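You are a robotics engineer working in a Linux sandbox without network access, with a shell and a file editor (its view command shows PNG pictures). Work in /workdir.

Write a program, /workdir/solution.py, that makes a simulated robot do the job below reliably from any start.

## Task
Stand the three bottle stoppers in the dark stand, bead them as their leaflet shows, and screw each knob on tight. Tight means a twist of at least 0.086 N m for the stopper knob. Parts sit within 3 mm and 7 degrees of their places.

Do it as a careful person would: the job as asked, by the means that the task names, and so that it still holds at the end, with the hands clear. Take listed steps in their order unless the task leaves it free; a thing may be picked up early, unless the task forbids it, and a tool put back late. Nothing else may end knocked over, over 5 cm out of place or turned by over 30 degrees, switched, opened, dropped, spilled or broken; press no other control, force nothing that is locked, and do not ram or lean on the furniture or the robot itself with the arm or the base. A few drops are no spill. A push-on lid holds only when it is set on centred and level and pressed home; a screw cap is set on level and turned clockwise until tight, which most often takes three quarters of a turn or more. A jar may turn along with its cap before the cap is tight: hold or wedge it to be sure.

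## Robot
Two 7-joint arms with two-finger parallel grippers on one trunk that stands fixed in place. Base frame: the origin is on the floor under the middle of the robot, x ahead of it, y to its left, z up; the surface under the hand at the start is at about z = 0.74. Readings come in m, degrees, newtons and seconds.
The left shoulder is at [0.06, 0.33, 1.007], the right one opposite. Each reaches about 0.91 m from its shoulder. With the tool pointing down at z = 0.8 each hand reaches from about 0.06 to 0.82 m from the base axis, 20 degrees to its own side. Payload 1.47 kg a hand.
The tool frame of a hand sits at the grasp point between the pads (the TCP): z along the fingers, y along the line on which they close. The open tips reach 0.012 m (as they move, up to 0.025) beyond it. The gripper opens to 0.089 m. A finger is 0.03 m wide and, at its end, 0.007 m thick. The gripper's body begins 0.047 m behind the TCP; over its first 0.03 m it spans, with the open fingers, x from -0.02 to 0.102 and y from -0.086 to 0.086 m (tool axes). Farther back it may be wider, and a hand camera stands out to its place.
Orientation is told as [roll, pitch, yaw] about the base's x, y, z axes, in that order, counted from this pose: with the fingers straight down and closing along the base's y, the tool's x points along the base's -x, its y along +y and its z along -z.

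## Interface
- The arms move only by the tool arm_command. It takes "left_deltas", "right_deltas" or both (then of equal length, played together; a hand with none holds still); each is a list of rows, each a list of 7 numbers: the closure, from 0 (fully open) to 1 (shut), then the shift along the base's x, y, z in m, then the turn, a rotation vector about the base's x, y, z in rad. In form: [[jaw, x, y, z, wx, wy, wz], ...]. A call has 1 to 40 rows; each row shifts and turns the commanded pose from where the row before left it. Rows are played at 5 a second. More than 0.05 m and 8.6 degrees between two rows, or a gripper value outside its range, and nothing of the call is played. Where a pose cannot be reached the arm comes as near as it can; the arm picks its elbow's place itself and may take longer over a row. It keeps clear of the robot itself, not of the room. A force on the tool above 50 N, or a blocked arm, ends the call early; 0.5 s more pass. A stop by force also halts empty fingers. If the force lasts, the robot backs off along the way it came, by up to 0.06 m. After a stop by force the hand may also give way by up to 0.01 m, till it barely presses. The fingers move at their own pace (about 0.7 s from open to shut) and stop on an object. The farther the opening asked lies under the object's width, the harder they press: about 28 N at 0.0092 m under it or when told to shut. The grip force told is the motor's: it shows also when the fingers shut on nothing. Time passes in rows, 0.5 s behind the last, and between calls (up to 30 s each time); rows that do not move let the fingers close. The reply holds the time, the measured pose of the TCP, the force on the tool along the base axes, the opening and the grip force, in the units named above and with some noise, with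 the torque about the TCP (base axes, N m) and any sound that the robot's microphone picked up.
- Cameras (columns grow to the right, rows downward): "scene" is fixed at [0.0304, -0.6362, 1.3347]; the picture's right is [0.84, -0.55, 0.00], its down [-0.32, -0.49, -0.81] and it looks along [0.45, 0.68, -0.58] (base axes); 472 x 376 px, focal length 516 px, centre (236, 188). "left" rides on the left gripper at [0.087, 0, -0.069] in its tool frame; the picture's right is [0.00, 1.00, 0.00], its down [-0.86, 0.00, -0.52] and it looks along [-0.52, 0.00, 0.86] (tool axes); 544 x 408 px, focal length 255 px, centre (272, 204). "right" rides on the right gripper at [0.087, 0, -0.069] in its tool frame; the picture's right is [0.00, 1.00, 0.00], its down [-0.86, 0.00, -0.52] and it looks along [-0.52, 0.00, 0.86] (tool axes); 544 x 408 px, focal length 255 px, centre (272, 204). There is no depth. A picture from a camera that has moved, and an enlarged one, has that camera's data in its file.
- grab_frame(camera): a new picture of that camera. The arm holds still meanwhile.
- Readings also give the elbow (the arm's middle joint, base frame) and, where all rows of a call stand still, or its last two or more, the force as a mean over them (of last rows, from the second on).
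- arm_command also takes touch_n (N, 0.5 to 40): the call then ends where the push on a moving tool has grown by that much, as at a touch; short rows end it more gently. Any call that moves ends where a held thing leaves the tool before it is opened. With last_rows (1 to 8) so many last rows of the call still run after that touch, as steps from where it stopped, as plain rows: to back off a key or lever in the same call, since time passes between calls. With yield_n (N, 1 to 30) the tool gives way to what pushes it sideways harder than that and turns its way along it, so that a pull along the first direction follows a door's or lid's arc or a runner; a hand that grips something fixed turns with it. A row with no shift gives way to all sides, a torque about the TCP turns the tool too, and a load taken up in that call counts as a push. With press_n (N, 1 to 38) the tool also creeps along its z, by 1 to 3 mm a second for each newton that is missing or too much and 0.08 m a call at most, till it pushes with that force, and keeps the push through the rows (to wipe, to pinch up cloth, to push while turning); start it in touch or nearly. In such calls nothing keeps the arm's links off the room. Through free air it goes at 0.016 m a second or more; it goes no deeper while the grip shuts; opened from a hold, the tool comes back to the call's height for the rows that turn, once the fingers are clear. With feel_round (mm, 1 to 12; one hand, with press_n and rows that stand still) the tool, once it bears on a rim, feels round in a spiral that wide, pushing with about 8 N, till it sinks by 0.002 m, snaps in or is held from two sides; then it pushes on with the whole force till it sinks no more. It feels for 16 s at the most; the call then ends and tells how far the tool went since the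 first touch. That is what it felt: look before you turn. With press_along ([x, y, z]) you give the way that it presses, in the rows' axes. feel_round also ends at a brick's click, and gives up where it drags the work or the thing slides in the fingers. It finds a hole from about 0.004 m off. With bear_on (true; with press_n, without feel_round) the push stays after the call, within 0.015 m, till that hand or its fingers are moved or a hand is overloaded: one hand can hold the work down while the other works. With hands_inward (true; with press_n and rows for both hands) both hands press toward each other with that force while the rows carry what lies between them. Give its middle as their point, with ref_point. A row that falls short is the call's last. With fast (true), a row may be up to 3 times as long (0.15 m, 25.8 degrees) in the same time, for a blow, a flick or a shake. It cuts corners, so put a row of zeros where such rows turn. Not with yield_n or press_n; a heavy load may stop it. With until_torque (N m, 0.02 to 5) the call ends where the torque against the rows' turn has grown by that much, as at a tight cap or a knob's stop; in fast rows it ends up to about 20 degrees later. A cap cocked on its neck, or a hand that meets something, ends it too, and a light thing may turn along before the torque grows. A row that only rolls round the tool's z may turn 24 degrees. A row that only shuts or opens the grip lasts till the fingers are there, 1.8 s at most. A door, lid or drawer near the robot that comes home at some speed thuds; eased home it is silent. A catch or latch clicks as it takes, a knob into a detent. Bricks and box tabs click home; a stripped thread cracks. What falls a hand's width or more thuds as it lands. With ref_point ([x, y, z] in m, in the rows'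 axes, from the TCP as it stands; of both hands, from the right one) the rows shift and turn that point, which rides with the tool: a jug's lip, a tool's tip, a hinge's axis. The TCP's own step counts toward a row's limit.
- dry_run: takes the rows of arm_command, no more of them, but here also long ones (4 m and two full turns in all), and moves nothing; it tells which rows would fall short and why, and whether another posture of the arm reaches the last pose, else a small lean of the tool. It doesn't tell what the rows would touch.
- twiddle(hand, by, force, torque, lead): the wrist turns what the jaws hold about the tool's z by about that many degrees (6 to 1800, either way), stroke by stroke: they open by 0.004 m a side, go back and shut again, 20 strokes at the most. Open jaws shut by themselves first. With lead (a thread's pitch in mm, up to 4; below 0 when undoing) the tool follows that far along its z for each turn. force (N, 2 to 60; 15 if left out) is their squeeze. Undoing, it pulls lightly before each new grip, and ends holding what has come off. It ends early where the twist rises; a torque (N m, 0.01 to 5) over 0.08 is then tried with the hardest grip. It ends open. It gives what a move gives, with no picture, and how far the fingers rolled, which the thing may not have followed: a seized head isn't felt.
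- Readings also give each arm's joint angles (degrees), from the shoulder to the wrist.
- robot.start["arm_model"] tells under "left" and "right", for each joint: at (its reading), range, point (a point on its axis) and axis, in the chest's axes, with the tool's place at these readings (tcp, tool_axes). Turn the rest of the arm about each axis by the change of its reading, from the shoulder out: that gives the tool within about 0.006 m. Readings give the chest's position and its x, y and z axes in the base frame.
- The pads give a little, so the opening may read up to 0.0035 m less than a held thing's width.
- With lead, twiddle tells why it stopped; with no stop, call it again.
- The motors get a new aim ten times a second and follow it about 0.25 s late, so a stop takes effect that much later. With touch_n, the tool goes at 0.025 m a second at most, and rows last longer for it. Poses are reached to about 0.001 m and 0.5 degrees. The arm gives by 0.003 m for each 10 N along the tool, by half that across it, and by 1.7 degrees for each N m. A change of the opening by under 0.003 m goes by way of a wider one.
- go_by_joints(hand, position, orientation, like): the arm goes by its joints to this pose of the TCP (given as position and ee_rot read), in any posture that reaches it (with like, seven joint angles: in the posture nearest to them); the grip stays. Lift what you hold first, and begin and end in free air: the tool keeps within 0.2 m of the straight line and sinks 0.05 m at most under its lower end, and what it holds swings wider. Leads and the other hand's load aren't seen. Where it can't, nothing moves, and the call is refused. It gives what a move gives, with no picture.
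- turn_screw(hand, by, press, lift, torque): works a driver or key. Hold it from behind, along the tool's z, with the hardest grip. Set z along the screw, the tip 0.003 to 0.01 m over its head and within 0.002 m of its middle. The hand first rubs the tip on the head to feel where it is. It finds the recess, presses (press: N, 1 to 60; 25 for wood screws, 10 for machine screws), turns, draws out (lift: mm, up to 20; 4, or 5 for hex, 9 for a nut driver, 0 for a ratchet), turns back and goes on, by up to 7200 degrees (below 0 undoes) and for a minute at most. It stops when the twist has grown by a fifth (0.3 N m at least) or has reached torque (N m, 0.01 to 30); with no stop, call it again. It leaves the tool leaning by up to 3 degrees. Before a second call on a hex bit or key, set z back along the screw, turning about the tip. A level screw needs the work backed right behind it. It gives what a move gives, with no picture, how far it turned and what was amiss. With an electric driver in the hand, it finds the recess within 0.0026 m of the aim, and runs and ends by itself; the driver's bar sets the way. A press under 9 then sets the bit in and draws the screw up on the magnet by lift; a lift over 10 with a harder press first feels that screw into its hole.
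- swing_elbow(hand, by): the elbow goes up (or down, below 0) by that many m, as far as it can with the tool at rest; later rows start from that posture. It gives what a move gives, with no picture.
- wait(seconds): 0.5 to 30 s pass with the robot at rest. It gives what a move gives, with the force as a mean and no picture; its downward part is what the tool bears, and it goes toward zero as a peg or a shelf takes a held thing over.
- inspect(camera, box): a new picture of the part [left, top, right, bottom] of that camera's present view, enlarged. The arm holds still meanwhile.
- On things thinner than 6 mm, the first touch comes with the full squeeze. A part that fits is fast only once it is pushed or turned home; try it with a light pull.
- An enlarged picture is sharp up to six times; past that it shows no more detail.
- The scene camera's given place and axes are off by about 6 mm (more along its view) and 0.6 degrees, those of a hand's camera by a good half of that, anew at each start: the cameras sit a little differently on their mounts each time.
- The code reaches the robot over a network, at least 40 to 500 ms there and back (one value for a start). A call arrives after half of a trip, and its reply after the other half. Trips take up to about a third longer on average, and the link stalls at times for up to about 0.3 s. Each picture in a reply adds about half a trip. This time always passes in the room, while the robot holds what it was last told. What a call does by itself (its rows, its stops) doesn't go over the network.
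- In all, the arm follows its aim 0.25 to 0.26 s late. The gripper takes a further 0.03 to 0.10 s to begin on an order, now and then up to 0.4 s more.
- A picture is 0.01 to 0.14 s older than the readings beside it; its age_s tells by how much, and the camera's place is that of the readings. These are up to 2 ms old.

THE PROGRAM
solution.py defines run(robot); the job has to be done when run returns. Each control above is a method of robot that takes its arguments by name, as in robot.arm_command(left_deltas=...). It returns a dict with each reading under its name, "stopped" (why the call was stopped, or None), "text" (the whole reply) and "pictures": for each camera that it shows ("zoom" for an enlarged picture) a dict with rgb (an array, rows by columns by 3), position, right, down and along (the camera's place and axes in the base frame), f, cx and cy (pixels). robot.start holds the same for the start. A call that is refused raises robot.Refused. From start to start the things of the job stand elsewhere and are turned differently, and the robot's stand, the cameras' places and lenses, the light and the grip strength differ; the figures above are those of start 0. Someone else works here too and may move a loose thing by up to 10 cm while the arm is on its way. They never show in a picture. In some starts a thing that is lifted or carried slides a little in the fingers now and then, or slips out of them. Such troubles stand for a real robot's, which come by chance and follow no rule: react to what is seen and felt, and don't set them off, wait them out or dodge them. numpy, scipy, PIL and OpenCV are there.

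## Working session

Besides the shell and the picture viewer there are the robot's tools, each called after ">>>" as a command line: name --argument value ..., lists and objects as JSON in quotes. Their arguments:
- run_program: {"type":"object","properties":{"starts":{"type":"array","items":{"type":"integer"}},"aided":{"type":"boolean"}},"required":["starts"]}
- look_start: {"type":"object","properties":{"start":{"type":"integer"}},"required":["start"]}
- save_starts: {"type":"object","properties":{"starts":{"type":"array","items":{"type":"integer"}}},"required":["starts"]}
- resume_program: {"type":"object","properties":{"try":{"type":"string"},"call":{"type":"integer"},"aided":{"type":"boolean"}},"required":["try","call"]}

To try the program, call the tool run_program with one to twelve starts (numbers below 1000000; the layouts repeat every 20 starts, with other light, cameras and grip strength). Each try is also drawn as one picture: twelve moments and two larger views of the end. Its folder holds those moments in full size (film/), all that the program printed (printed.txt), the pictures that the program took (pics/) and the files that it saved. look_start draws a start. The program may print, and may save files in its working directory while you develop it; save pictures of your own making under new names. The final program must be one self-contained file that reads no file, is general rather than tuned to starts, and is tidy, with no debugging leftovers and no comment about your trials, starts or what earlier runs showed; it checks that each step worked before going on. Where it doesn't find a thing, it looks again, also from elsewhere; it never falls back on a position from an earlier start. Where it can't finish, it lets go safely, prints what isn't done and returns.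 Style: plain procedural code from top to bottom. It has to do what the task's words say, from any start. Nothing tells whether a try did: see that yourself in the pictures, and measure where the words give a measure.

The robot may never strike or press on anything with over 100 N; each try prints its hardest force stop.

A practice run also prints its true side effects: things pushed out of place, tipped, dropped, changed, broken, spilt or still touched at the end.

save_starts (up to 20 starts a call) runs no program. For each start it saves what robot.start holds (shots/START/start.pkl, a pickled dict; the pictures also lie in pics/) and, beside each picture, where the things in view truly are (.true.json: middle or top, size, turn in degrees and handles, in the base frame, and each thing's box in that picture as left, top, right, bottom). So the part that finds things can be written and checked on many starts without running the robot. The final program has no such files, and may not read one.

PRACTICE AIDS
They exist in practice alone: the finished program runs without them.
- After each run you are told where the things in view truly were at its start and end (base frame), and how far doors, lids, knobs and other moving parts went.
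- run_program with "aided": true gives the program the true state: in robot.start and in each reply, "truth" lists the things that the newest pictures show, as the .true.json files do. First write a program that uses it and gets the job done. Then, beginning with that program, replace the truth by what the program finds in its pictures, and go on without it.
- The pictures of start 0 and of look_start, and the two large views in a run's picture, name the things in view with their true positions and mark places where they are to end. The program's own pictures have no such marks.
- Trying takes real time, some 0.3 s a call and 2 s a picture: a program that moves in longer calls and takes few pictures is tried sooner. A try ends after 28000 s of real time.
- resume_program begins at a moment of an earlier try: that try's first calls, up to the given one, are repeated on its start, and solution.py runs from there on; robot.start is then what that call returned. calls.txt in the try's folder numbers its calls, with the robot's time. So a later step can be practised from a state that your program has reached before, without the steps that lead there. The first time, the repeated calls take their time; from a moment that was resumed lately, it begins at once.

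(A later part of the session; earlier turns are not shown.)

View /workdir/my/m_scene_1.png

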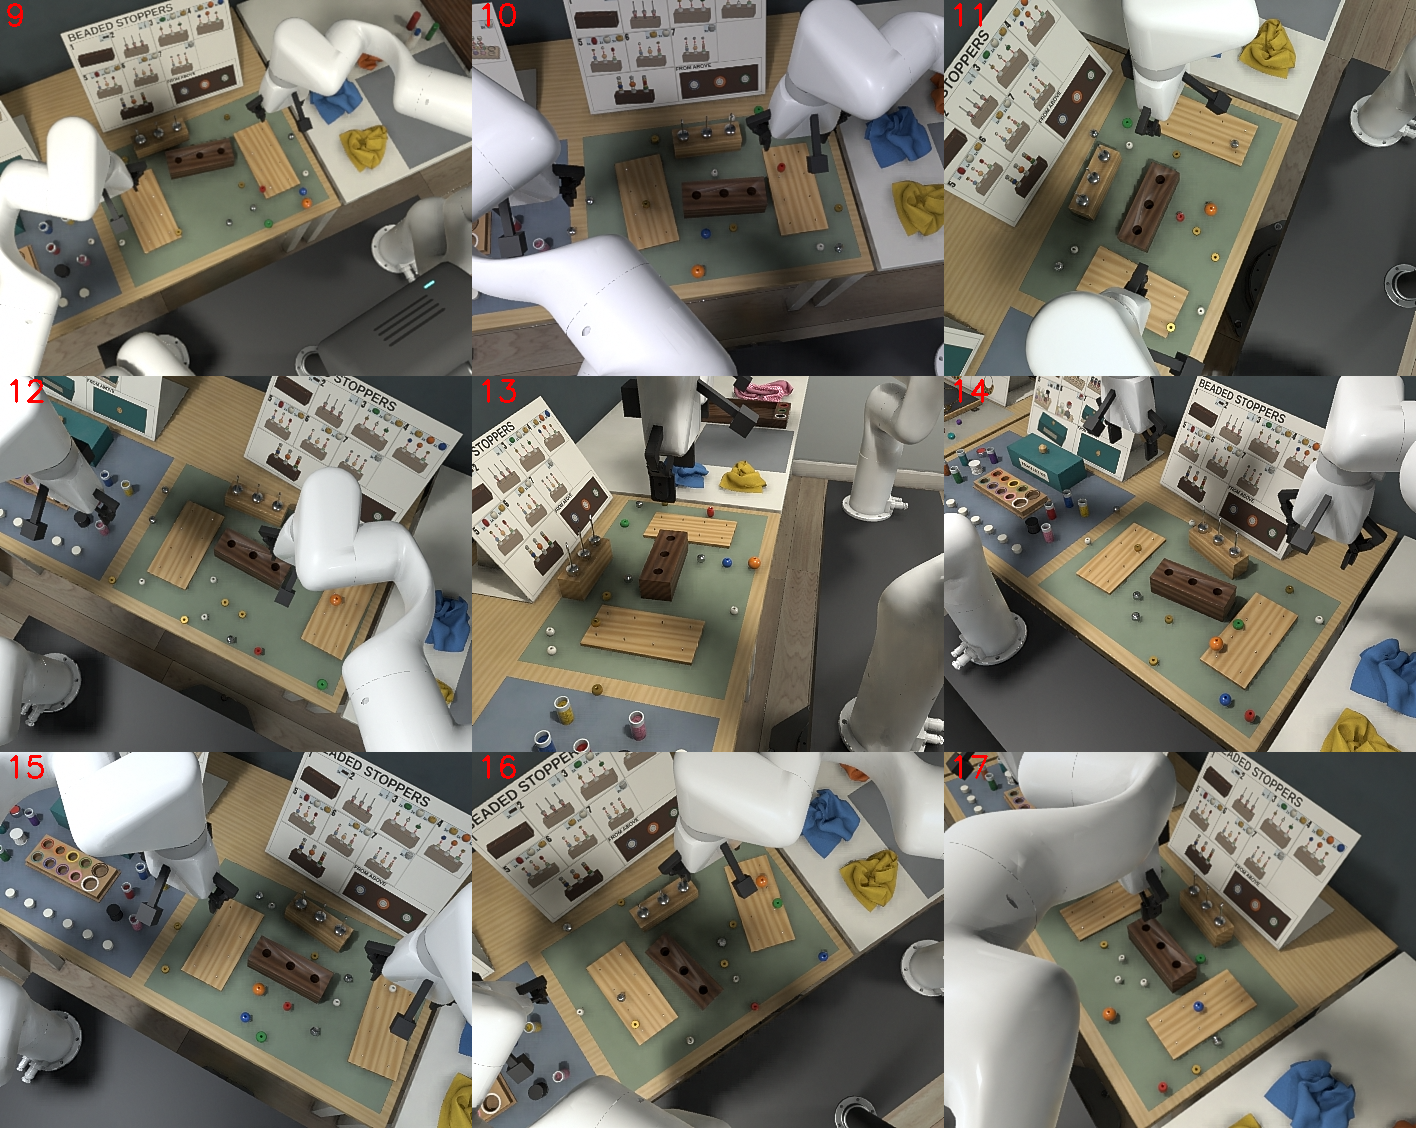

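```bash
cd /workdir; cat > solution.py <<'E'
import numpy as np
from scipy.spatial.transform import Rotation as Rot
def run(robot):
    s=robot.start
    print([ (t['name'],t['centre']) for t in s.get('truth',[])] if isinstance(s.get('truth'),list) else s.get('truth'))
    r=robot.inspect(camera='scene', box=[250,0,472,230])
    print(r['text']); print(r.keys(), r['pictures'].keys())
    # tilt right hand so that it looks at the leaflet
    p=np.array(s['right_position'])
    goal=np.array([0.47,-0.08,1.02])
    n=8
    rows=[[0,*((goal-p)/n),0,-np.radians(50)/n,0] for i in range(n)]
    r=robot.arm_command(right_deltas=rows)
    print(r['text']); print(r.keys(), r['pictures'].keys())
    r=robot.grab_frame(camera='right')
    print(r['text'])
    for b in ([150,0,400,190],[150,100,400,290]):
        r=robot.inspect(camera='right', box=b)
        print(r['text'], {k:v for k,v in r['pictures']['zoom'].items() if k!='rgb'}, r['pictures']['zoom']['rgb'].shape)
E
```

```text
(no output)
```

>>> run_program --starts '[0]' --aided true

```text
start 0: the program ran to its end; ended at 5 s after 5 calls; force stops 0; side effects: none; picture: runs/003_start0/film.png
truly, at the start (base frame, m): dark stopper stand middle [0.391, -0.024, 0.766], turned -98.0 degrees; bottle stopper middle [0.486, 0.039, 0.807], turned -94.0 degrees; gold disc bead middle [0.302, 0.132, 0.745], turned -10.0 degrees; blue ball bead middle [0.333, -0.27, 0.75], turned 160.0 degrees; gold disc bead middle [0.427, 0.276, 0.754], turned 28.0 degrees; white ball bead middle [0.442, -0.264, 0.747], turned -90.0 degrees; bottle stopper middle [0.482, -0.013, 0.807], turned -94.0 degrees; white ball bead middle [0.312, -0.085, 0.747], turned 117.0 degrees; orange ball bead middle [0.552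, -0.178, 0.753], turned 108.0 degrees; white ball bead middle [0.26, 0.085, 0.747], turned 79.0 degrees; bottle stopper middle [0.479, -0.065, 0.807], turned -94.0 degrees; green ring bead middle [0.297, -0.006, 0.746], turned -90.0 degrees; gold disc bead middle [0.3, 0.2, 0.745], turned -123.0 degrees; red barrel bead middle [0.422, -0.192, 0.76], turned 138.0 degrees; gold disc bead middle [0.24, 0.04, 0.745], turned 37.0 degrees; stopper knob middle [0.573, -0.064, 0.748], turned 5.0 degrees
truly, at the end (base frame, m): dark stopper stand middle [0.391, -0.024, 0.766], turned -98.0 degrees; bottle stopper middle [0.486, 0.039, 0.807], turned -94.0 degrees; gold disc bead middle [0.302, 0.132, 0.745], turned -10.0 degrees; blue ball bead middle [0.333, -0.27, 0.75], turned 160.0 degrees; gold disc bead middle [0.427, 0.276, 0.754], turned 28.0 degrees; white ball bead middle [0.442, -0.264, 0.747], turned -90.0 degrees; bottle stopper middle [0.482, -0.013, 0.807], turned -94.0 degrees; white ball bead middle [0.312, -0.085, 0.747], turned 117.0 degrees; orange ball bead middle [0.552, -0.178, 0.753], turned 108.0 degrees; white ball bead middle [0.26, 0.085, 0.747], turned 79.0 degrees; bottle stopper middle [0.479, -0.065, 0.807], turned -94.0 degrees; green ring bead middle [0.297, -0.006, 0.746], turned -90.0 degrees; gold disc bead middle [0.3, 0.2, 0.745], turned -123.0 degrees; red barrel bead middle [0.422, -0.192, 0.76], turned 138.0 degrees; gold disc bead middle [0.24, 0.04, 0.745], turned 37.0 degrees; stopper knob middle [0.573, -0.064, 0.748], turned 5.0 degrees
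6, 0.754]), ('white ball bead', [0.442, -0.264, 0.747]), ('bottle stopper', [0.482, -0.013, 0.807]), ('white ball bead', [0.312, -0.085, 0.747]), ('orange ball bead', [0.552, -0.178, 0.753]), ('white ball bead', [0.26, 0.085, 0.747]), ('bottle stopper', [0.479, -0.065, 0.807]), ('green ring bead', [0.297, -0.006, 0.746]), ('gold disc bead', [0.3, 0.2, 0.745]), ('red barrel bead', [0.422, -0.192, 0.76]), ('gold disc bead', [0.24, 0.04, 0.745]), ('stopper knob', [0.573, -0.064, 0.748])]
1.63 times; it has an f, cx and cy of its own
dict_keys(['stopped', 'text', '1.63 times; it has an f, cx and cy of its own', 'truth', 'pictures']) dict_keys(['zoom'])
time: 2.9
left_position: [0.4103, 0.2143, 1.0548]
left_ee_rot: [0.1, -0.1, 0.1]
left_force: [-0.1, 0.2, -0.2]
left_wrist_torque: [0.0, 0.02, 0.01]
left_gripper_width: 0.0885
left_gripper_force: 0.1
left_joint angles: [80.7, -35.6, -46.9, 122.5, -25.4, 84.2, -137.4]
left_elbow: [0.0753, 0.4758, 1.2669]
right_position: [0.4699, -0.0809, 1.0207]
right_ee_rot: [-0.2, -50.1, 0.4]
right_force: [0.2, 0.3, -0.5]
right_wrist_torque: [-0.05, 0.01, 0.03]
right_gripper_width: 0.0887
right_gripper_force: 0.1
right_joint angles: [15.3, -21.5, 20.4, 144.0, -57.4, 24.4, -96.1]
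right_elbow: [-0.0034, -0.3289, 1.2988]
right joints allow a turn about the tool's z of: [360.0, -80.0]
chest position: [-0.0002, -0.0, 1.007]
chest axes: [[1.0, 0.0, 0.0], [0.0, 1.0, 0.0], [0.0, 0.0, 1.0]]
dict_keys(['stopped', 'text', 'time', 'left_position', 'left_ee_rot', 'left_force', 'left_wrist_torque', 'left_gripper_width', 'left_gripper_force', 'left_joint angles', 'left_elbow', 'right_position', 'right_ee_rot', 'right_force', 'right_wrist_torque', 'right_gripper_width', 'right_gripper_force', 'right_joint angles', 'right_elbow', "right joints allow a turn about the tool's z of", 'chest position', 'chest axes', 'truth', 'pictures']) dict_keys([])
taken
2.15 times; it has an f, cx and cy of its own {'position': array([ 0.3613, -0.0808,  0.9982]), 'right': array([-0.0013,  1.    , -0.003 ]), 'down': array([0.1517, 0.0032, 0.9884]), 'along': array([ 9.884e-01,  8.000e-04, -1.517e-01]), 'f': 547.4, 'cx': 265.6, 'cy': 438.1, 'age_s': 0.04} (408, 544, 3)
2.15 times; it has an f, cx and cy of its own {'position': array([ 0.3614, -0.0808,  0.9982]), 'right': array([-0.0012,  1.    , -0.003 ]), 'down': array([0.1519, 0.0032, 0.9884]), 'along': array([ 9.884e-01,  7.000e-04, -1.519e-01]), 'f': 547.4, 'cx': 265.6, 'cy': 223.3, 'age_s': 0.048} (408, 544, 3)
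```

```bash
cd /workdir; ls -R runs/003_start0; cat runs/003_start0/calls.txt; python3 -c "
import cv2,numpy as np,glob
fs=sorted(glob.glob('runs/003_start0/pics/*zoom*.png'))[1:]
print(fs)
ims=[cv2.resize(cv2.rotate(cv2.imread(f),cv2.ROTATE_180),None,fx=1.5,fy=1.5,interpolation=cv2.INTER_CUBIC) for f in fs]
cv2.imwrite('my/a.png',np.hstack(ims))"
```

```text
runs/003_start0:
calls.txt
film
film.png
pics
printed.txt
solution.py

runs/003_start0/film:
00_0s.png
01_0s.png
02_0s.png
03_0s.png
04_0s.png
05_0s.png
06_5s.png
07_5s.png
08_5s.png
09_5s.png
10_5s.png
11_5s.png

runs/003_start0/pics:
000_left.json
000_left.png
000_right.json
000_right.png
000_scene.json
000_scene.png
001_zoom.json
001_zoom.png
003_right.json
003_right.png
004_zoom.json
004_zoom.png
005_zoom.json
005_zoom.png
1 0.2 s inspect
2 2.9 s arm_command
3 3.3 s grab_frame
4 3.8 s inspect
5 4.3 s inspect
['runs/003_start0/pics/004_zoom.png', 'runs/003_start0/pics/005_zoom.png']
```

View /workdir/my/a.png

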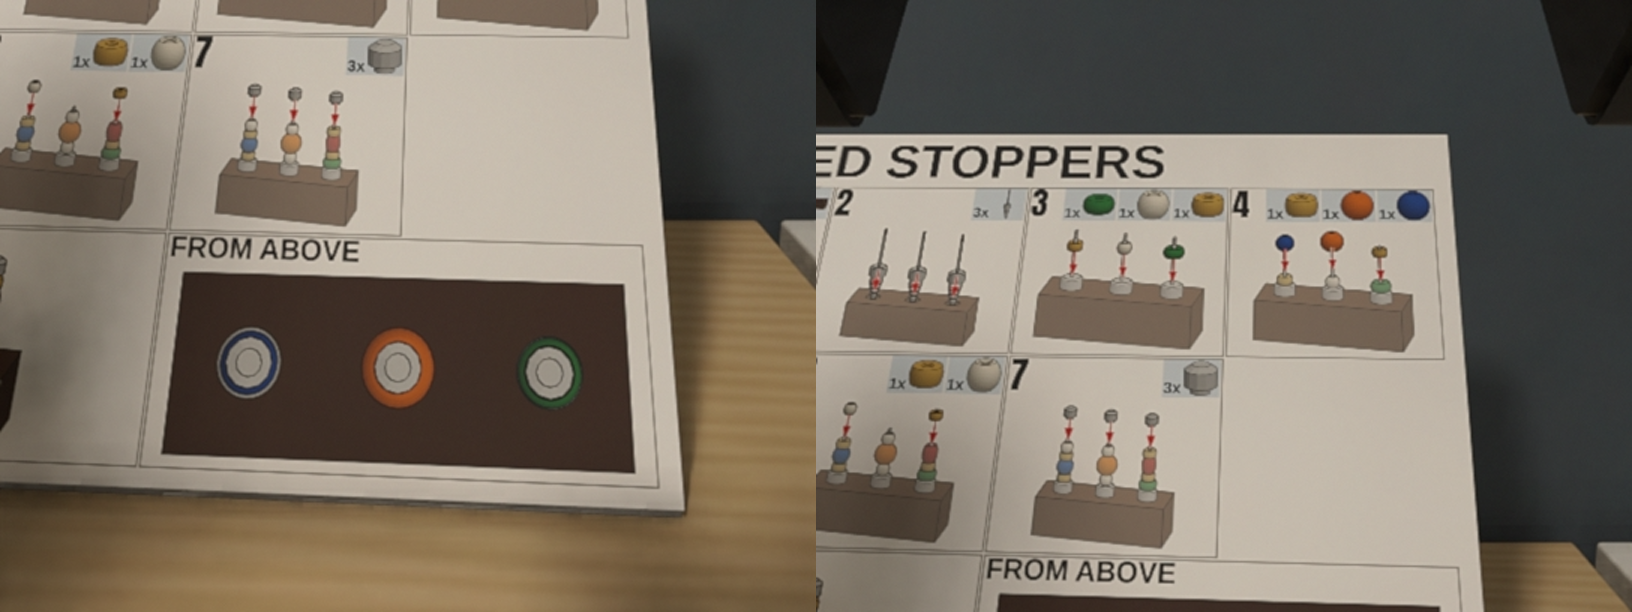

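View /workdir/runs/003_start0/film.png

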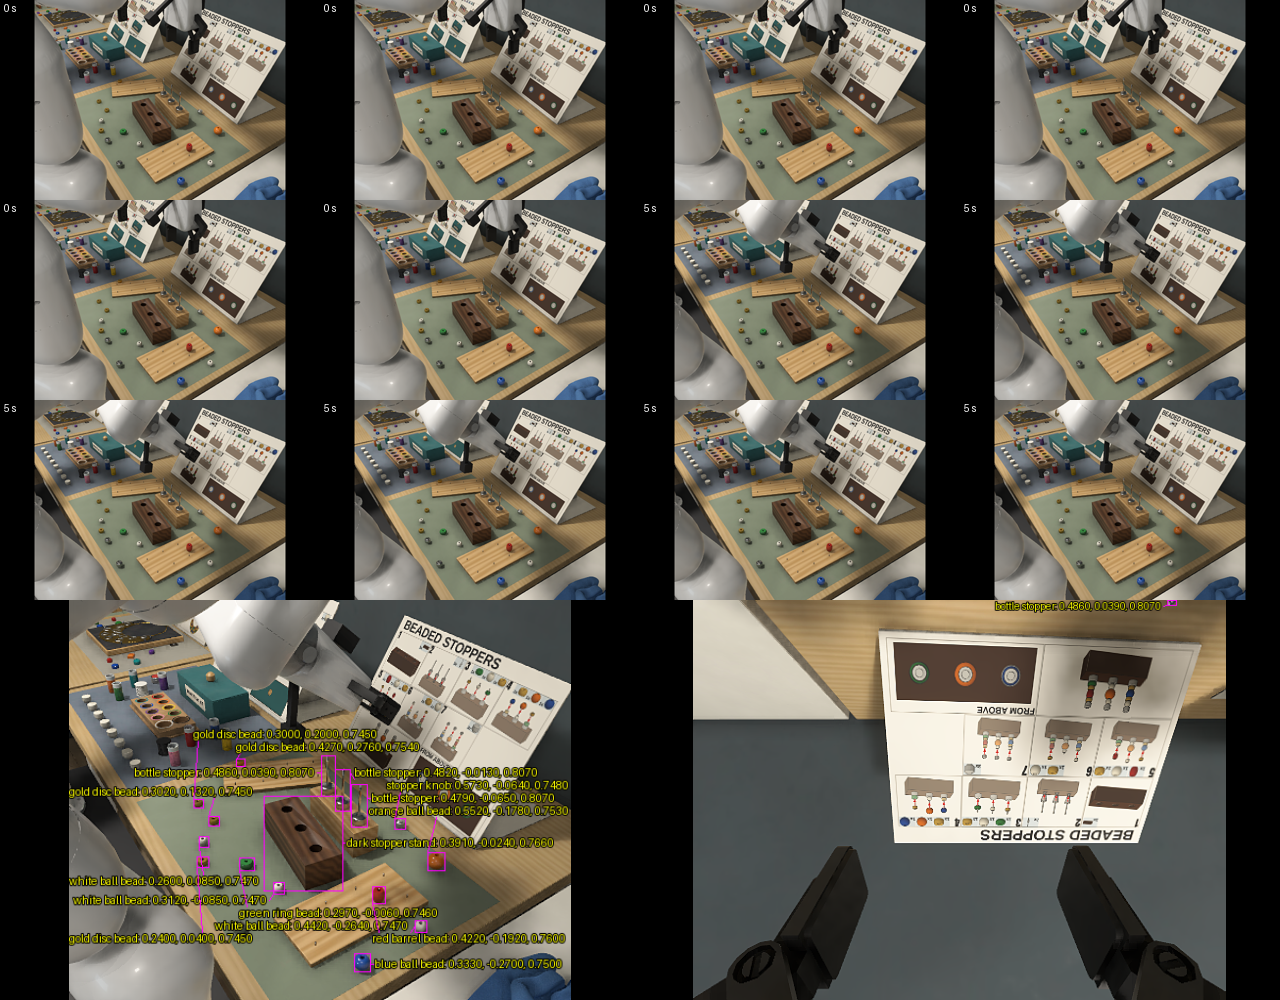

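```bash
cd /workdir; cat > my/lib0.py <<'E'
import numpy as np, pickle
from scipy.spatial.transform import Rotation as Rot
R0=np.diag([-1.,1,-1])
S={}
def upd(r):
    for k,v in r.items():
        if k!='pictures': S[k]=v
    return r
def pose(h):
    return np.array(S[h+'_position']), Rot.from_euler('xyz',S[h+'_ee_rot'],degrees=True).as_matrix()@R0
def ori(yaw=0,pitch=0,roll=0):
    return Rot.from_euler('z',yaw,degrees=True).as_matrix()@Rot.from_euler('xy',[roll,pitch],degrees=True).as_matrix()@R0
J={'left':0,'right':0}
def move(robot,h,p,R=None,jaw=None,step=0.04,**kw):
    p0,Ra=pose(h)
    if jaw is not None: J[h]=jaw
    w=np.zeros(3) if R is None else Rot.from_matrix(R@Ra.T).as_rotvec()
    d=np.array(p)-p0
    n=int(max(1,np.ceil(np.linalg.norm(d)/step),np.ceil(np.degrees(np.linalg.norm(w))/8)))
    rows=[[J[h],*(d/n),*(w/n)]]*n
    for i in range(0,n,40):
        r=upd(robot.arm_command(**{h+'_deltas':rows[i:i+40]},**kw))
    if r['stopped']: print('STOP',r['stopped'])
    return r
def rel(robot,h,d,w=(0,0,0),n=1,jaw=None,**kw):
    if jaw is not None: J[h]=jaw
    r=upd(robot.arm_command(**{h+'_deltas':[[J[h],*(np.array(d)/n),*(np.radians(w)/n)]]*n},**kw))
    if r['stopped']: print('STOP',r['stopped'])
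    return r
def proj(c,P):
    d=np.array(P)-c['position']; z=d@c['along']
    return np.stack([c['cx']+c['f']*(d@c['right'])/z,c['cy']+c['f']*(d@c['down'])/z],-1)
def cam(h):
    p,R=pose(h)
    return dict(position=p+R@[0.087,0,-0.069],right=R@[0,1,0],down=R@[-0.856,0,-0.517],along=R@[-0.517,0,0.856],f=254.9,cx=272,cy=204)
def zoom(robot,h,P,k=6):
    u,v=proj(cam(h),P); a,b=272/k,204/k
    u=np.clip(u,a,544-a); v=np.clip(v,b,408-b)
    return robot.inspect(camera=h,box=[int(u-a),int(v-b),int(u+a),int(v+b)])['pictures']['zoom']
def show(h):
    print(S['time'],h,S[h+'_position'],S[h+'_ee_rot'],'F',S[h+'_force'],'T',S[h+'_wrist_torque'],'w',S[h+'_gripper_width'],S[h+'_gripper_force'])
E
cat > my/e.py <<'E'
def run(robot):
    upd(robot.start)
    h='right'
    move(robot,'left',[0.35,0.4,1.05]); show('left')
    move(robot,h,[0.47,-0.02,1.0],ori(0,-35)); show(h)
    robot.grab_frame(camera=h)
    for P in ([0.68,0.06,0.92],[0.68,0.04,0.82]): zoom(robot,h,P,2.5)
    move(robot,h,[0.44,-0.065,0.92],ori(0,0)); show(h)
    zoom(robot,h,[0.479,-0.065,0.83],2.5)
    zoom(robot,h,[0.479,-0.065,0.86],6)
    zoom(robot,h,[0.384,-0.075,0.79],4)
    move(robot,h,[0.42,-0.03,0.90],ori(90,0)); show(h)
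    zoom(robot,h,[0.479,-0.065,0.83],2)
    move(robot,h,[0.42,-0.192,0.92],ori(0,0)); show(h)
    move(robot,h,[0.42,-0.192,0.82],ori(0,0)); show(h)
    robot.grab_frame(camera=h)
    zoom(robot,h,[0.422,-0.192,0.76],6)
    zoom(robot,h,[0.442,-0.264,0.747],6)
    move(robot,h,[0.54,-0.178,0.81],ori(0,0)); show(h)
    zoom(robot,h,[0.552,-0.178,0.753],6)
    zoom(robot,h,[0.573,-0.064,0.748],6)
    move(robot,h,[0.54,-0.178,0.92],ori(0,0)); show(h)
    move(robot,h,[0.28,-0.0,0.92],ori(0,0)); show(h)
    move(robot,h,[0.28,-0.0,0.81],ori(0,0)); show(h)
    robot.grab_frame(camera=h)
    for P in ([0.297,-0.006,0.746],[0.24,0.04,0.745],[0.245,0.0,0.748]): zoom(robot,h,P,6)
    for i in range(3):
        move(robot,h,[0.28,-0.0,0.81],ori(0,0)); show(h)
    for i in range(5):
        rel(robot,h,[0.0002,0,0]); show(h)
    for i in range(5):
        rel(robot,h,[0.0,0,0]); show(h)
E
cat my/lib0.py my/e.py > solution.py
cat > my/sheet.py <<'E'
import cv2,numpy as np,glob,sys,os
# sheet.py out cols scale rot files...
out,cols,sc,rot=sys.argv[1],int(sys.argv[2]),float(sys.argv[3]),int(sys.argv[4])
ims=[]
for f in sys.argv[5:]:
    im=cv2.imread(f)
    if rot: im=cv2.rotate(im,cv2.ROTATE_180)
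    k=sc*min(544/im.shape[1],408/im.shape[0])
    im=cv2.resize(im,None,fx=k,fy=k,interpolation=cv2.INTER_AREA)
    c=np.zeros((int(408*sc)+1,int(544*sc)+1,3),np.uint8); c[:im.shape[0],:im.shape[1]]=im
    cv2.putText(c,os.path.basename(f)[:-4],(3,14),0,0.5,(0,255,255),1); ims.append(c)
while len(ims)%cols: ims.append(ims[0]*0)
cv2.imwrite(out,np.vstack([np.hstack(ims[i:i+cols]) for i in range(0,len(ims),cols)]))
E
```

```text
(no output)
```

>>> run_program --starts '[0]'

```text
start 0: the program ran to its end; ended at 44 s after 39 calls; force stops 0; side effects: none; picture: runs/004_start0/film.png
truly, at the start (base frame, m): dark stopper stand middle [0.391, -0.024, 0.766], turned -98.0 degrees; bottle stopper middle [0.486, 0.039, 0.807], turned -94.0 degrees; gold disc bead middle [0.302, 0.132, 0.745], turned -10.0 degrees; blue ball bead middle [0.333, -0.27, 0.75], turned 160.0 degrees; gold disc bead middle [0.427, 0.276, 0.754], turned 28.0 degrees; white ball bead middle [0.442, -0.264, 0.747], turned -90.0 degrees; bottle stopper middle [0.482, -0.013, 0.807], turned -94.0 degrees; white ball bead middle [0.312, -0.085, 0.747], turned 117.0 degrees; orange ball bead middle [0.552, -0.178, 0.753], turned 108.0 degrees; white ball bead middle [0.26, 0.085, 0.747], turned 79.0 degrees; bottle stopper middle [0.479, -0.065, 0.807], turned -94.0 degrees; green ring bead middle [0.297, -0.006, 0.746], turned -90.0 degrees; gold disc bead middle [0.3, 0.2, 0.745], turned -123.0 degrees; red barrel bead middle [0.422, -0.192, 0.76], turned 138.0 degrees; gold disc bead middle [0.24, 0.04, 0.745], turned 37.0 degrees; stopper knob middle [0.573, -0.064, 0.748], turned 5.0 degrees
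truly, at the end (base frame, m): dark stopper stand middle [0.391, -0.024, 0.766], turned -98.0 degrees; bottle stopper middle [0.486, 0.039, 0.807], turned -94.0 degrees; gold disc bead middle [0.302, 0.132, 0.745], turned -10.0 degrees; gold disc bead middle [0.427, 0.276, 0.754], turned 28.0 degrees; white ball bead middle [0.442, -0.264, 0.747], turned -90.0 degrees; bottle stopper middle [0.482, -0.013, 0.807], turned -94.0 degrees; white ball bead middle [0.312, -0.085, 0.747], turned 117.0 degrees; orange ball bead middle [0.552, -0.178, 0.753], turned 108.0 degrees; white ball bead middle [0.26, 0.085, 0.747], turned 79.0 degrees; bottle stopper middle [0.479, -0.065, 0.807], turned -94.0 degrees; green ring bead middle [0.297, -0.006, 0.746], turned -90.0 degrees; gold disc bead middle [0.3, 0.2, 0.745], turned -123.0 degrees; red barrel bead middle [0.422, -0.192, 0.76], turned 138.0 degrees; gold disc bead middle [0.24, 0.04, 0.745], turned 37.0 degrees; stopper knob middle [0.573, -0.064, 0.748], turned 5.0 degrees; stopper knob middle [0.237, -0.017, 0.748], turned 79.0 degrees
1.7 left [0.3499, 0.3997, 1.0498] [-0.1, -0.2, 0.1] F [0.1, 0.6, 0.2] T [-0.03, 0.0, 0.02] w 0.0885 0.1
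3.7 right [0.4696, -0.0196, 1.0004] [-0.2, -35.1, 0.1] F [0.1, -0.2, -0.1] T [-0.01, -0.01, 0.01] w 0.0887 0.1
7.0 right [0.4401, -0.0645, 0.9204] [0.1, -0.3, 0.0] F [0.1, -0.4, -0.4] T [-0.02, 0.01, 0.03] w 0.0887 0.0
13.7 right [0.4203, -0.0342, 0.8984] [0.3, 0.6, 86.0] F [0.5, -0.8, -0.8] T [0.0, 0.02, -0.03] w 0.0887 0.0
17.2 right [0.4198, -0.1912, 0.9203] [0.2, -0.2, -0.3] F [0.6, 0.0, 0.5] T [0.0, -0.01, -0.04] w 0.0887 0.0
18.6 right [0.4211, -0.1918, 0.8201] [-0.4, 0.3, -0.2] F [-0.7, -0.2, -0.1] T [-0.01, -0.05, 0.03] w 0.0887 0.1
21.8 right [0.5409, -0.1774, 0.8097] [0.0, 0.2, 0.3] F [0.1, -0.7, 0.5] T [0.0, 0.02, 0.0] w 0.0887 0.0
24.2 right [0.5386, -0.178, 0.9219] [0.3, -0.4, -0.2] F [1.2, -0.1, -0.2] T [0.01, 0.01, 0.01] w 0.0887 0.1
26.6 right [0.2801, -0.0006, 0.9189] [-0.2, 0.0, 0.2] F [1.0, 0.2, 1.4] T [0.01, 0.03, 0.02] w 0.0887 0.0
28.1 right [0.2796, -0.0002, 0.8103] [-0.1, 0.1, -0.2] F [0.5, 0.1, 0.5] T [0.0, 0.03, 0.02] w 0.0887 0.1
31.1 right [0.2795, -0.0002, 0.8106] [0.0, 0.1, -0.2] F [-0.3, 0.1, -0.2] T [0.04, 0.02, -0.02] w 0.0887 0.0
32.2 right [0.2809, 0.0004, 0.8095] [0.0, 0.1, 0.2] F [-0.4, -1.5, -0.3] T [-0.02, 0.02, 0.02] w 0.0887 0.1
33.2 right [0.2805, -0.0009, 0.8095] [0.0, 0.1, 0.3] F [-0.1, -0.6, -0.2] T [0.0, 0.01, 0.03] w 0.0887 0.1
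34.2 right [0.2805, -0.0009, 0.8095] [0.0, 0.1, 0.3] F [-0.7, 0.1, -0.3] T [-0.01, -0.03, 0.02] w 0.0887 0.0
35.3 right [0.2805, -0.0009, 0.8095] [0.0, 0.1, 0.3] F [0.3, 0.2, -0.7] T [-0.03, -0.02, 0.01] w 0.0887 0.1
36.3 right [0.2805, -0.0009, 0.8095] [0.0, 0.1, 0.3] F [0.0, 0.3, 1.0] T [-0.03, 0.03, -0.03] w 0.0887 0.0
37.4 right [0.2808, 0.0001, 0.8095] [0.0, 0.1, 0.3] F [0.2, 0.1, 0.2] T [0.03, -0.01, -0.02] w 0.0887 0.2
38.5 right [0.2808, 0.0001, 0.8095] [0.0, 0.1, 0.3] F [0.7, 0.2, -0.3] T [0.05, -0.01, 0.04] w 0.0887 0.2
39.5 right [0.2808, 0.0001, 0.8095] [0.0, 0.1, 0.3] F [0.3, -0.2, -0.3] T [-0.06, -0.06, 0.01] w 0.0887 0.1
40.6 right [0.2808, 0.0001, 0.8095] [0.0, 0.1, 0.3] F [-0.5, 0.3, 0.3] T [0.01, -0.03, 0.01] w 0.0887 0.0
41.6 right [0.2808, 0.0001, 0.8095] [0.0, 0.1, 0.3] F [-0.3, 0.4, -0.1] T [0.01, 0.0, 0.0] w 0.0887 0.0
42.7 right [0.2808, 0.0001, 0.8095] [0.0, 0.1, 0.3] F [0.2, 0.6, -0.4] T [-0.02, -0.01, -0.04] w 0.0887 0.1
43.7 right [0.2809, 0.0001, 0.8095] [0.0, 0.1, 0.3] F [-0.7, -0.7, 0.1] T [0.03, 0.01, 0.0] w 0.0887 0.1
```

```bash
cd /workdir; python3 my/sheet.py my/a.png 3 1 1 $(ls runs/004_start0/pics/*.png | tail -n +4 | head -9);  python3 my/sheet.py my/b.png 3 1 1 $(ls runs/004_start0/pics/*.png | tail -n +13)
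```

```text
(no output)
```

View /workdir/my/a.png

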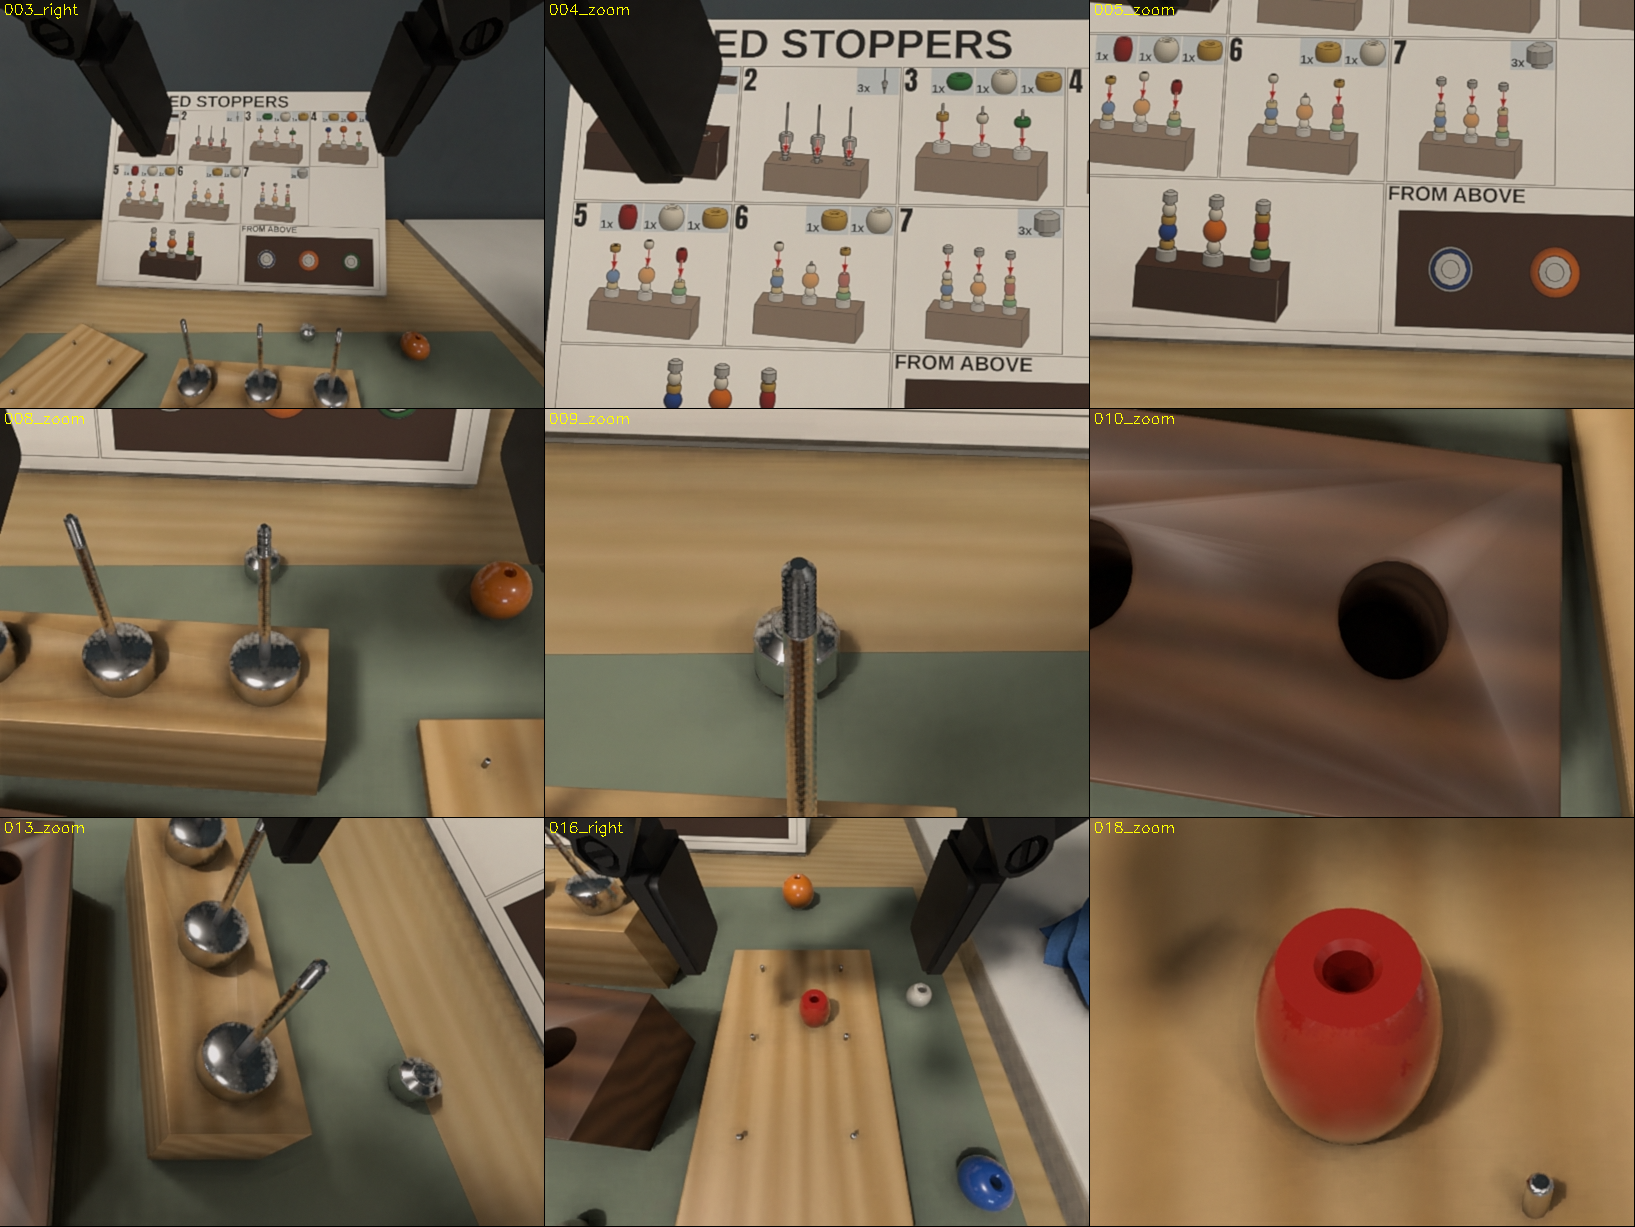

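View /workdir/my/b.png

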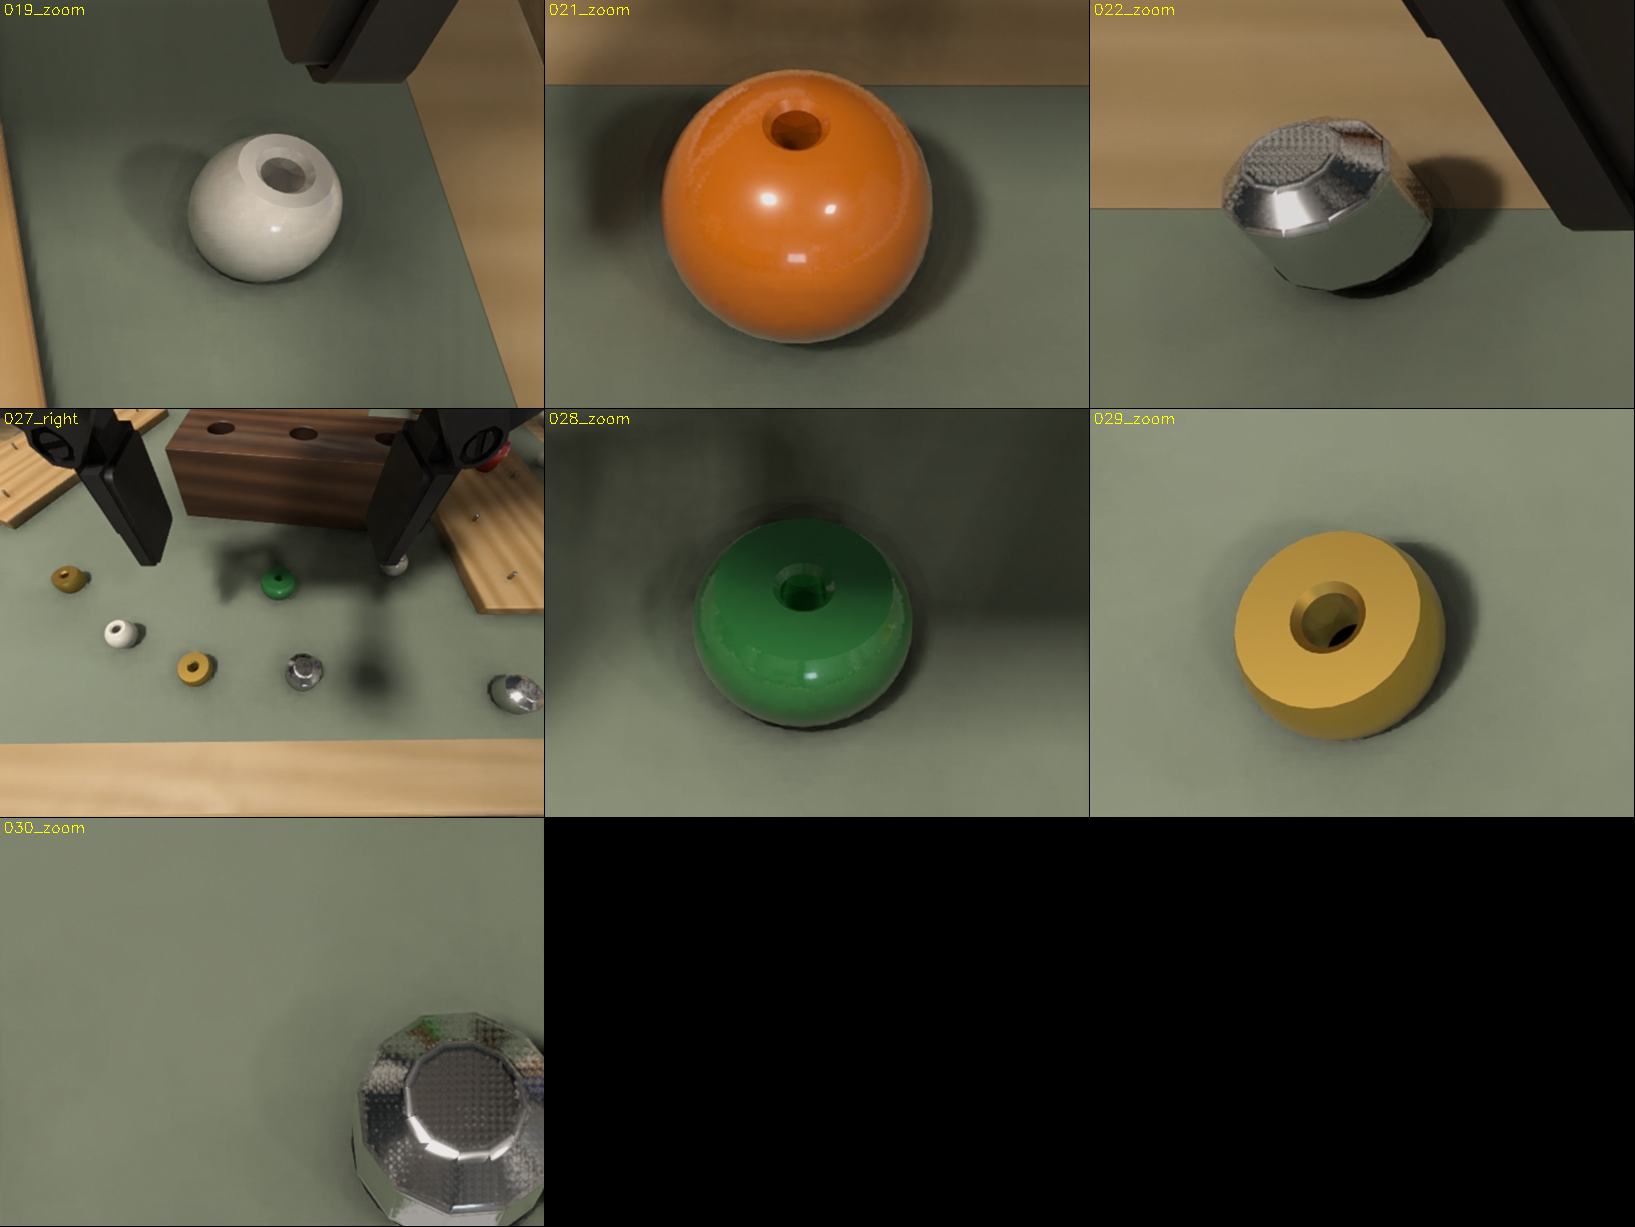

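```bash
cd /workdir; cat >> my/lib0.py <<'E'
def fine(robot,h,p,R,jaw=None,n=2):
    r=move(robot,h,p,R,jaw)
    for i in range(n):
        p0,Ra=pose(h)
        if np.linalg.norm(p0-p)<0.0006 and Rot.from_matrix(R@Ra.T).magnitude()<0.008: break
        r=move(robot,h,p,R)
    return r
def truth(r,name):
    return [(t['centre'],t['yaw'],t['tilt'],t['foot_top_z']) for t in r.get('truth',[]) if name in t['name']]
E
cat > my/e.py <<'E'
def run(robot):
    upd(robot.start)
    h='right'
    move(robot,'left',[0.42,0.2,0.93],ori(-90,-30)); show('left')
    fine(robot,'left',[0.44,0.16,0.88],ori(-90,-30)); show('left')
    move(robot,h,[0.3,-0.17,0.85],ori(0,0)); show(h)
    for jaw in (0,0.3,0.5,0.6,0.7,0.8,0.9,1.0):
        move(robot,h,[0.27,-0.19,0.772],ori(0,0),jaw=jaw)
        rel(robot,h,[0,0,-0.025],n=25,touch_n=3); show(h)
        upd(robot.wait(seconds=1)); show(h)
        if jaw in (0,0.7,1.0): robot.grab_frame(camera=h)
    move(robot,h,[0.3,-0.17,0.93],ori(0,0),jaw=0.6)
    fine(robot,h,[0.479,-0.065,0.93],ori(0,0)); show(h)
    fine(robot,h,[0.479,-0.065,0.852],ori(0,0)); show(h)
    rel(robot,h,[0,0,0],jaw=1); show(h)
    rel(robot,h,[0,0,0.075],n=8); show(h)
    zoom(robot,'left',[0.479,-0.065,0.87],4)
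    robot.grab_frame(camera=h)
    a=np.radians(-98); hole=np.array([0.391,-0.024])+0.056*np.array([np.cos(a),np.sin(a)])
    fine(robot,h,[*hole,0.93],ori(0,0)); show(h)
    zoom(robot,'left',[*hole,0.85],6)
    rel(robot,h,[0,0,-0.09],n=30,touch_n=4); show(h)
    upd(robot.wait(seconds=1)); show(h)
    r=robot.grab_frame(camera=h); print(truth(r,'bottle'))
    rel(robot,h,[0,0,0],jaw=0.6); show(h)
    rel(robot,h,[0,0,0.07],n=3); show(h)
    r=robot.grab_frame(camera=h); print(truth(r,'bottle'))
    zoom(robot,'left',[*hole,0.83],6)
    zoom(robot,h,[*hole,0.83],2)
E
cat my/lib0.py my/e.py > solution.py
```

```text
(no output)
```

>>> run_program --starts '[0]' --aided true

```text
start 0: the program ran to its end; ended at 77 s after 52 calls; force stops 0; side effects: none; picture: runs/005_start0/film.png
truly, at the start (base frame, m): dark stopper stand middle [0.391, -0.024, 0.766], turned -98.0 degrees; bottle stopper middle [0.486, 0.039, 0.807], turned -94.0 degrees; gold disc bead middle [0.302, 0.132, 0.745], turned -10.0 degrees; blue ball bead middle [0.333, -0.27, 0.75], turned 160.0 degrees; gold disc bead middle [0.427, 0.276, 0.754], turned 28.0 degrees; white ball bead middle [0.442, -0.264, 0.747], turned -90.0 degrees; bottle stopper middle [0.482, -0.013, 0.807], turned -94.0 degrees; white ball bead middle [0.312, -0.085, 0.747], turned 117.0 degrees; orange ball bead middle [0.552, -0.178, 0.753], turned 108.0 degrees; white ball bead middle [0.26, 0.085, 0.747], turned 79.0 degrees; bottle stopper middle [0.479, -0.065, 0.807], turned -94.0 degrees; green ring bead middle [0.297, -0.006, 0.746], turned -90.0 degrees; gold disc bead middle [0.3, 0.2, 0.745], turned -123.0 degrees; red barrel bead middle [0.422, -0.192, 0.76], turned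 138.0 degrees; gold disc bead middle [0.24, 0.04, 0.745], turned 37.0 degrees; stopper knob middle [0.573, -0.064, 0.748], turned 5.0 degrees
truly, at the end (base frame, m): dark stopper stand middle [0.391, -0.022, 0.766], turned -98.0 degrees; bottle stopper middle [0.486, 0.039, 0.807], turned -94.0 degrees; gold disc bead middle [0.302, 0.132, 0.745], turned -10.0 degrees; blue ball bead middle [0.333, -0.27, 0.75], turned 160.0 degrees; gold disc bead middle [0.427, 0.276, 0.754], turned 28.0 degrees; white ball bead middle [0.442, -0.264, 0.747], turned -90.0 degrees; bottle stopper middle [0.482, -0.013, 0.807], turned -94.0 degrees; white ball bead middle [0.312, -0.085, 0.747], turned 117.0 degrees; orange ball bead middle [0.552, -0.178, 0.753], turned 108.0 degrees; white ball bead middle [0.26, 0.085, 0.747], turned 79.0 degrees; bottle stopper middle [0.384, -0.079, 0.807], turned -95.0 degrees; green ring bead middle [0.297, -0.006, 0.746], turned -90.0 degrees; gold disc bead middle [0.3, 0.2, 0.745], turned -123.0 degrees; red barrel bead middle [0.425, -0.188, 0.76], turned 135.0 degrees; gold disc bead middle [0.24, 0.04, 0.745], turned 37.0 degrees; stopper knob middle [0.573, -0.064, 0.748], turned 5.0 degrees
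d pose now lies on the row's line, as far along as the tool got
36.5 right [0.2698, -0.1896, 0.7743] [0.0, 0.0, 0.0] F [-0.1, -0.1, 0.1] T [0.01, 0.01, 0.03] w 0.017 0.1
38.4 right [0.2697, -0.1902, 0.7741] [0.0, 0.0, 0.0] F [0.2, -0.3, 0.4] T [-0.01, 0.01, 0.0] w 0.017 0.0
STOP stopped in row 2 (right hand): the force on the tool changed by as much as was asked; the commanded pose now lies on the row's line, as far along as the tool got
41.2 right [0.27, -0.1894, 0.774] [0.0, 0.0, 0.0] F [-1.1, -0.8, 1.3] T [0.0, -0.01, 0.02] w 0.0077 0.1
43.1 right [0.2702, -0.1893, 0.774] [0.0, 0.0, 0.0] F [-0.1, -0.6, 0.0] T [-0.01, 0.01, 0.05] w 0.0077 0.0
STOP stopped in row 3 (right hand): the force on the tool changed by as much as was asked; the commanded pose now lies on the row's line, as far along as the tool got
45.5 right [0.2699, -0.1898, 0.7733] [0.0, 0.0, 0.0] F [-0.6, -0.5, 1.2] T [-0.02, -0.01, -0.05] w 0.0 22.0
47.4 right [0.2699, -0.1897, 0.7733] [0.0, 0.0, 0.0] F [0.6, -0.4, -0.4] T [-0.02, -0.04, -0.02] w 0.0 21.9
51.7 right [0.4788, -0.065, 0.9305] [-0.2, 0.3, 0.0] F [-0.2, 0.2, 0.9] T [0.02, -0.03, -0.03] w 0.0362 0.2
55.2 right [0.4789, -0.0646, 0.8519] [0.0, 0.0, 0.0] F [0.3, 1.2, 0.3] T [0.03, -0.02, -0.01] w 0.0362 0.1
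56.6 right [0.4789, -0.0645, 0.8518] [0.2, -0.2, 0.0] F [0.5, -0.1, 0.6] T [-0.06, 0.0, -0.03] w 0.0037 25.3
59.1 right [0.4786, -0.0649, 0.9268] [0.3, -0.2, 0.0] F [-0.3, 1.1, -1.1] T [0.01, -0.01, 0.02] w 0.0037 25.9
62.7 right [0.3833, -0.0789, 0.9301] [-0.1, 0.0, -0.3] F [-0.1, 0.7, -0.6] T [0.02, -0.02, 0.0] w 0.0037 25.3
STOP stopped in row 28 (right hand): the force on the tool changed by as much as was asked; the commanded pose now lies on the row's line, as far along as the tool got
69.7 right [0.3844, -0.0787, 0.8519] [-0.1, 0.0, -0.3] F [-0.4, 0.6, 0.3] T [0.01, 0.0, 0.0] w 0.0037 25.0
71.5 right [0.3845, -0.0787, 0.8519] [-0.1, 0.0, -0.3] F [-0.5, -0.3, 0.2] T [-0.03, -0.01, 0.0] w 0.0037 25.7
[([0.486, 0.039, 0.807], -94.0, 0, [0.747, 0.867]), ([0.482, -0.013, 0.807], -94.0, 0, [0.747, 0.867]), ([0.384, -0.079, 0.807], -95.0, 0, [0.747, 0.867])]
73.5 right [0.3845, -0.0788, 0.8519] [-0.1, 0.0, -0.3] F [-0.4, -0.5, -0.2] T [-0.04, 0.01, -0.01] w 0.036 0.0
74.9 right [0.3836, -0.0792, 0.9223] [0.0, -0.1, -0.3] F [-0.2, -0.4, -0.1] T [0.01, -0.01, -0.01] w 0.036 0.2
[([0.486, 0.039, 0.807], -94.0, 0, [0.747, 0.867]), ([0.482, -0.013, 0.807], -94.0, 0, [0.747, 0.867]), ([0.384, -0.079, 0.807], -95.0, 0, [0.747, 0.867])]
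```

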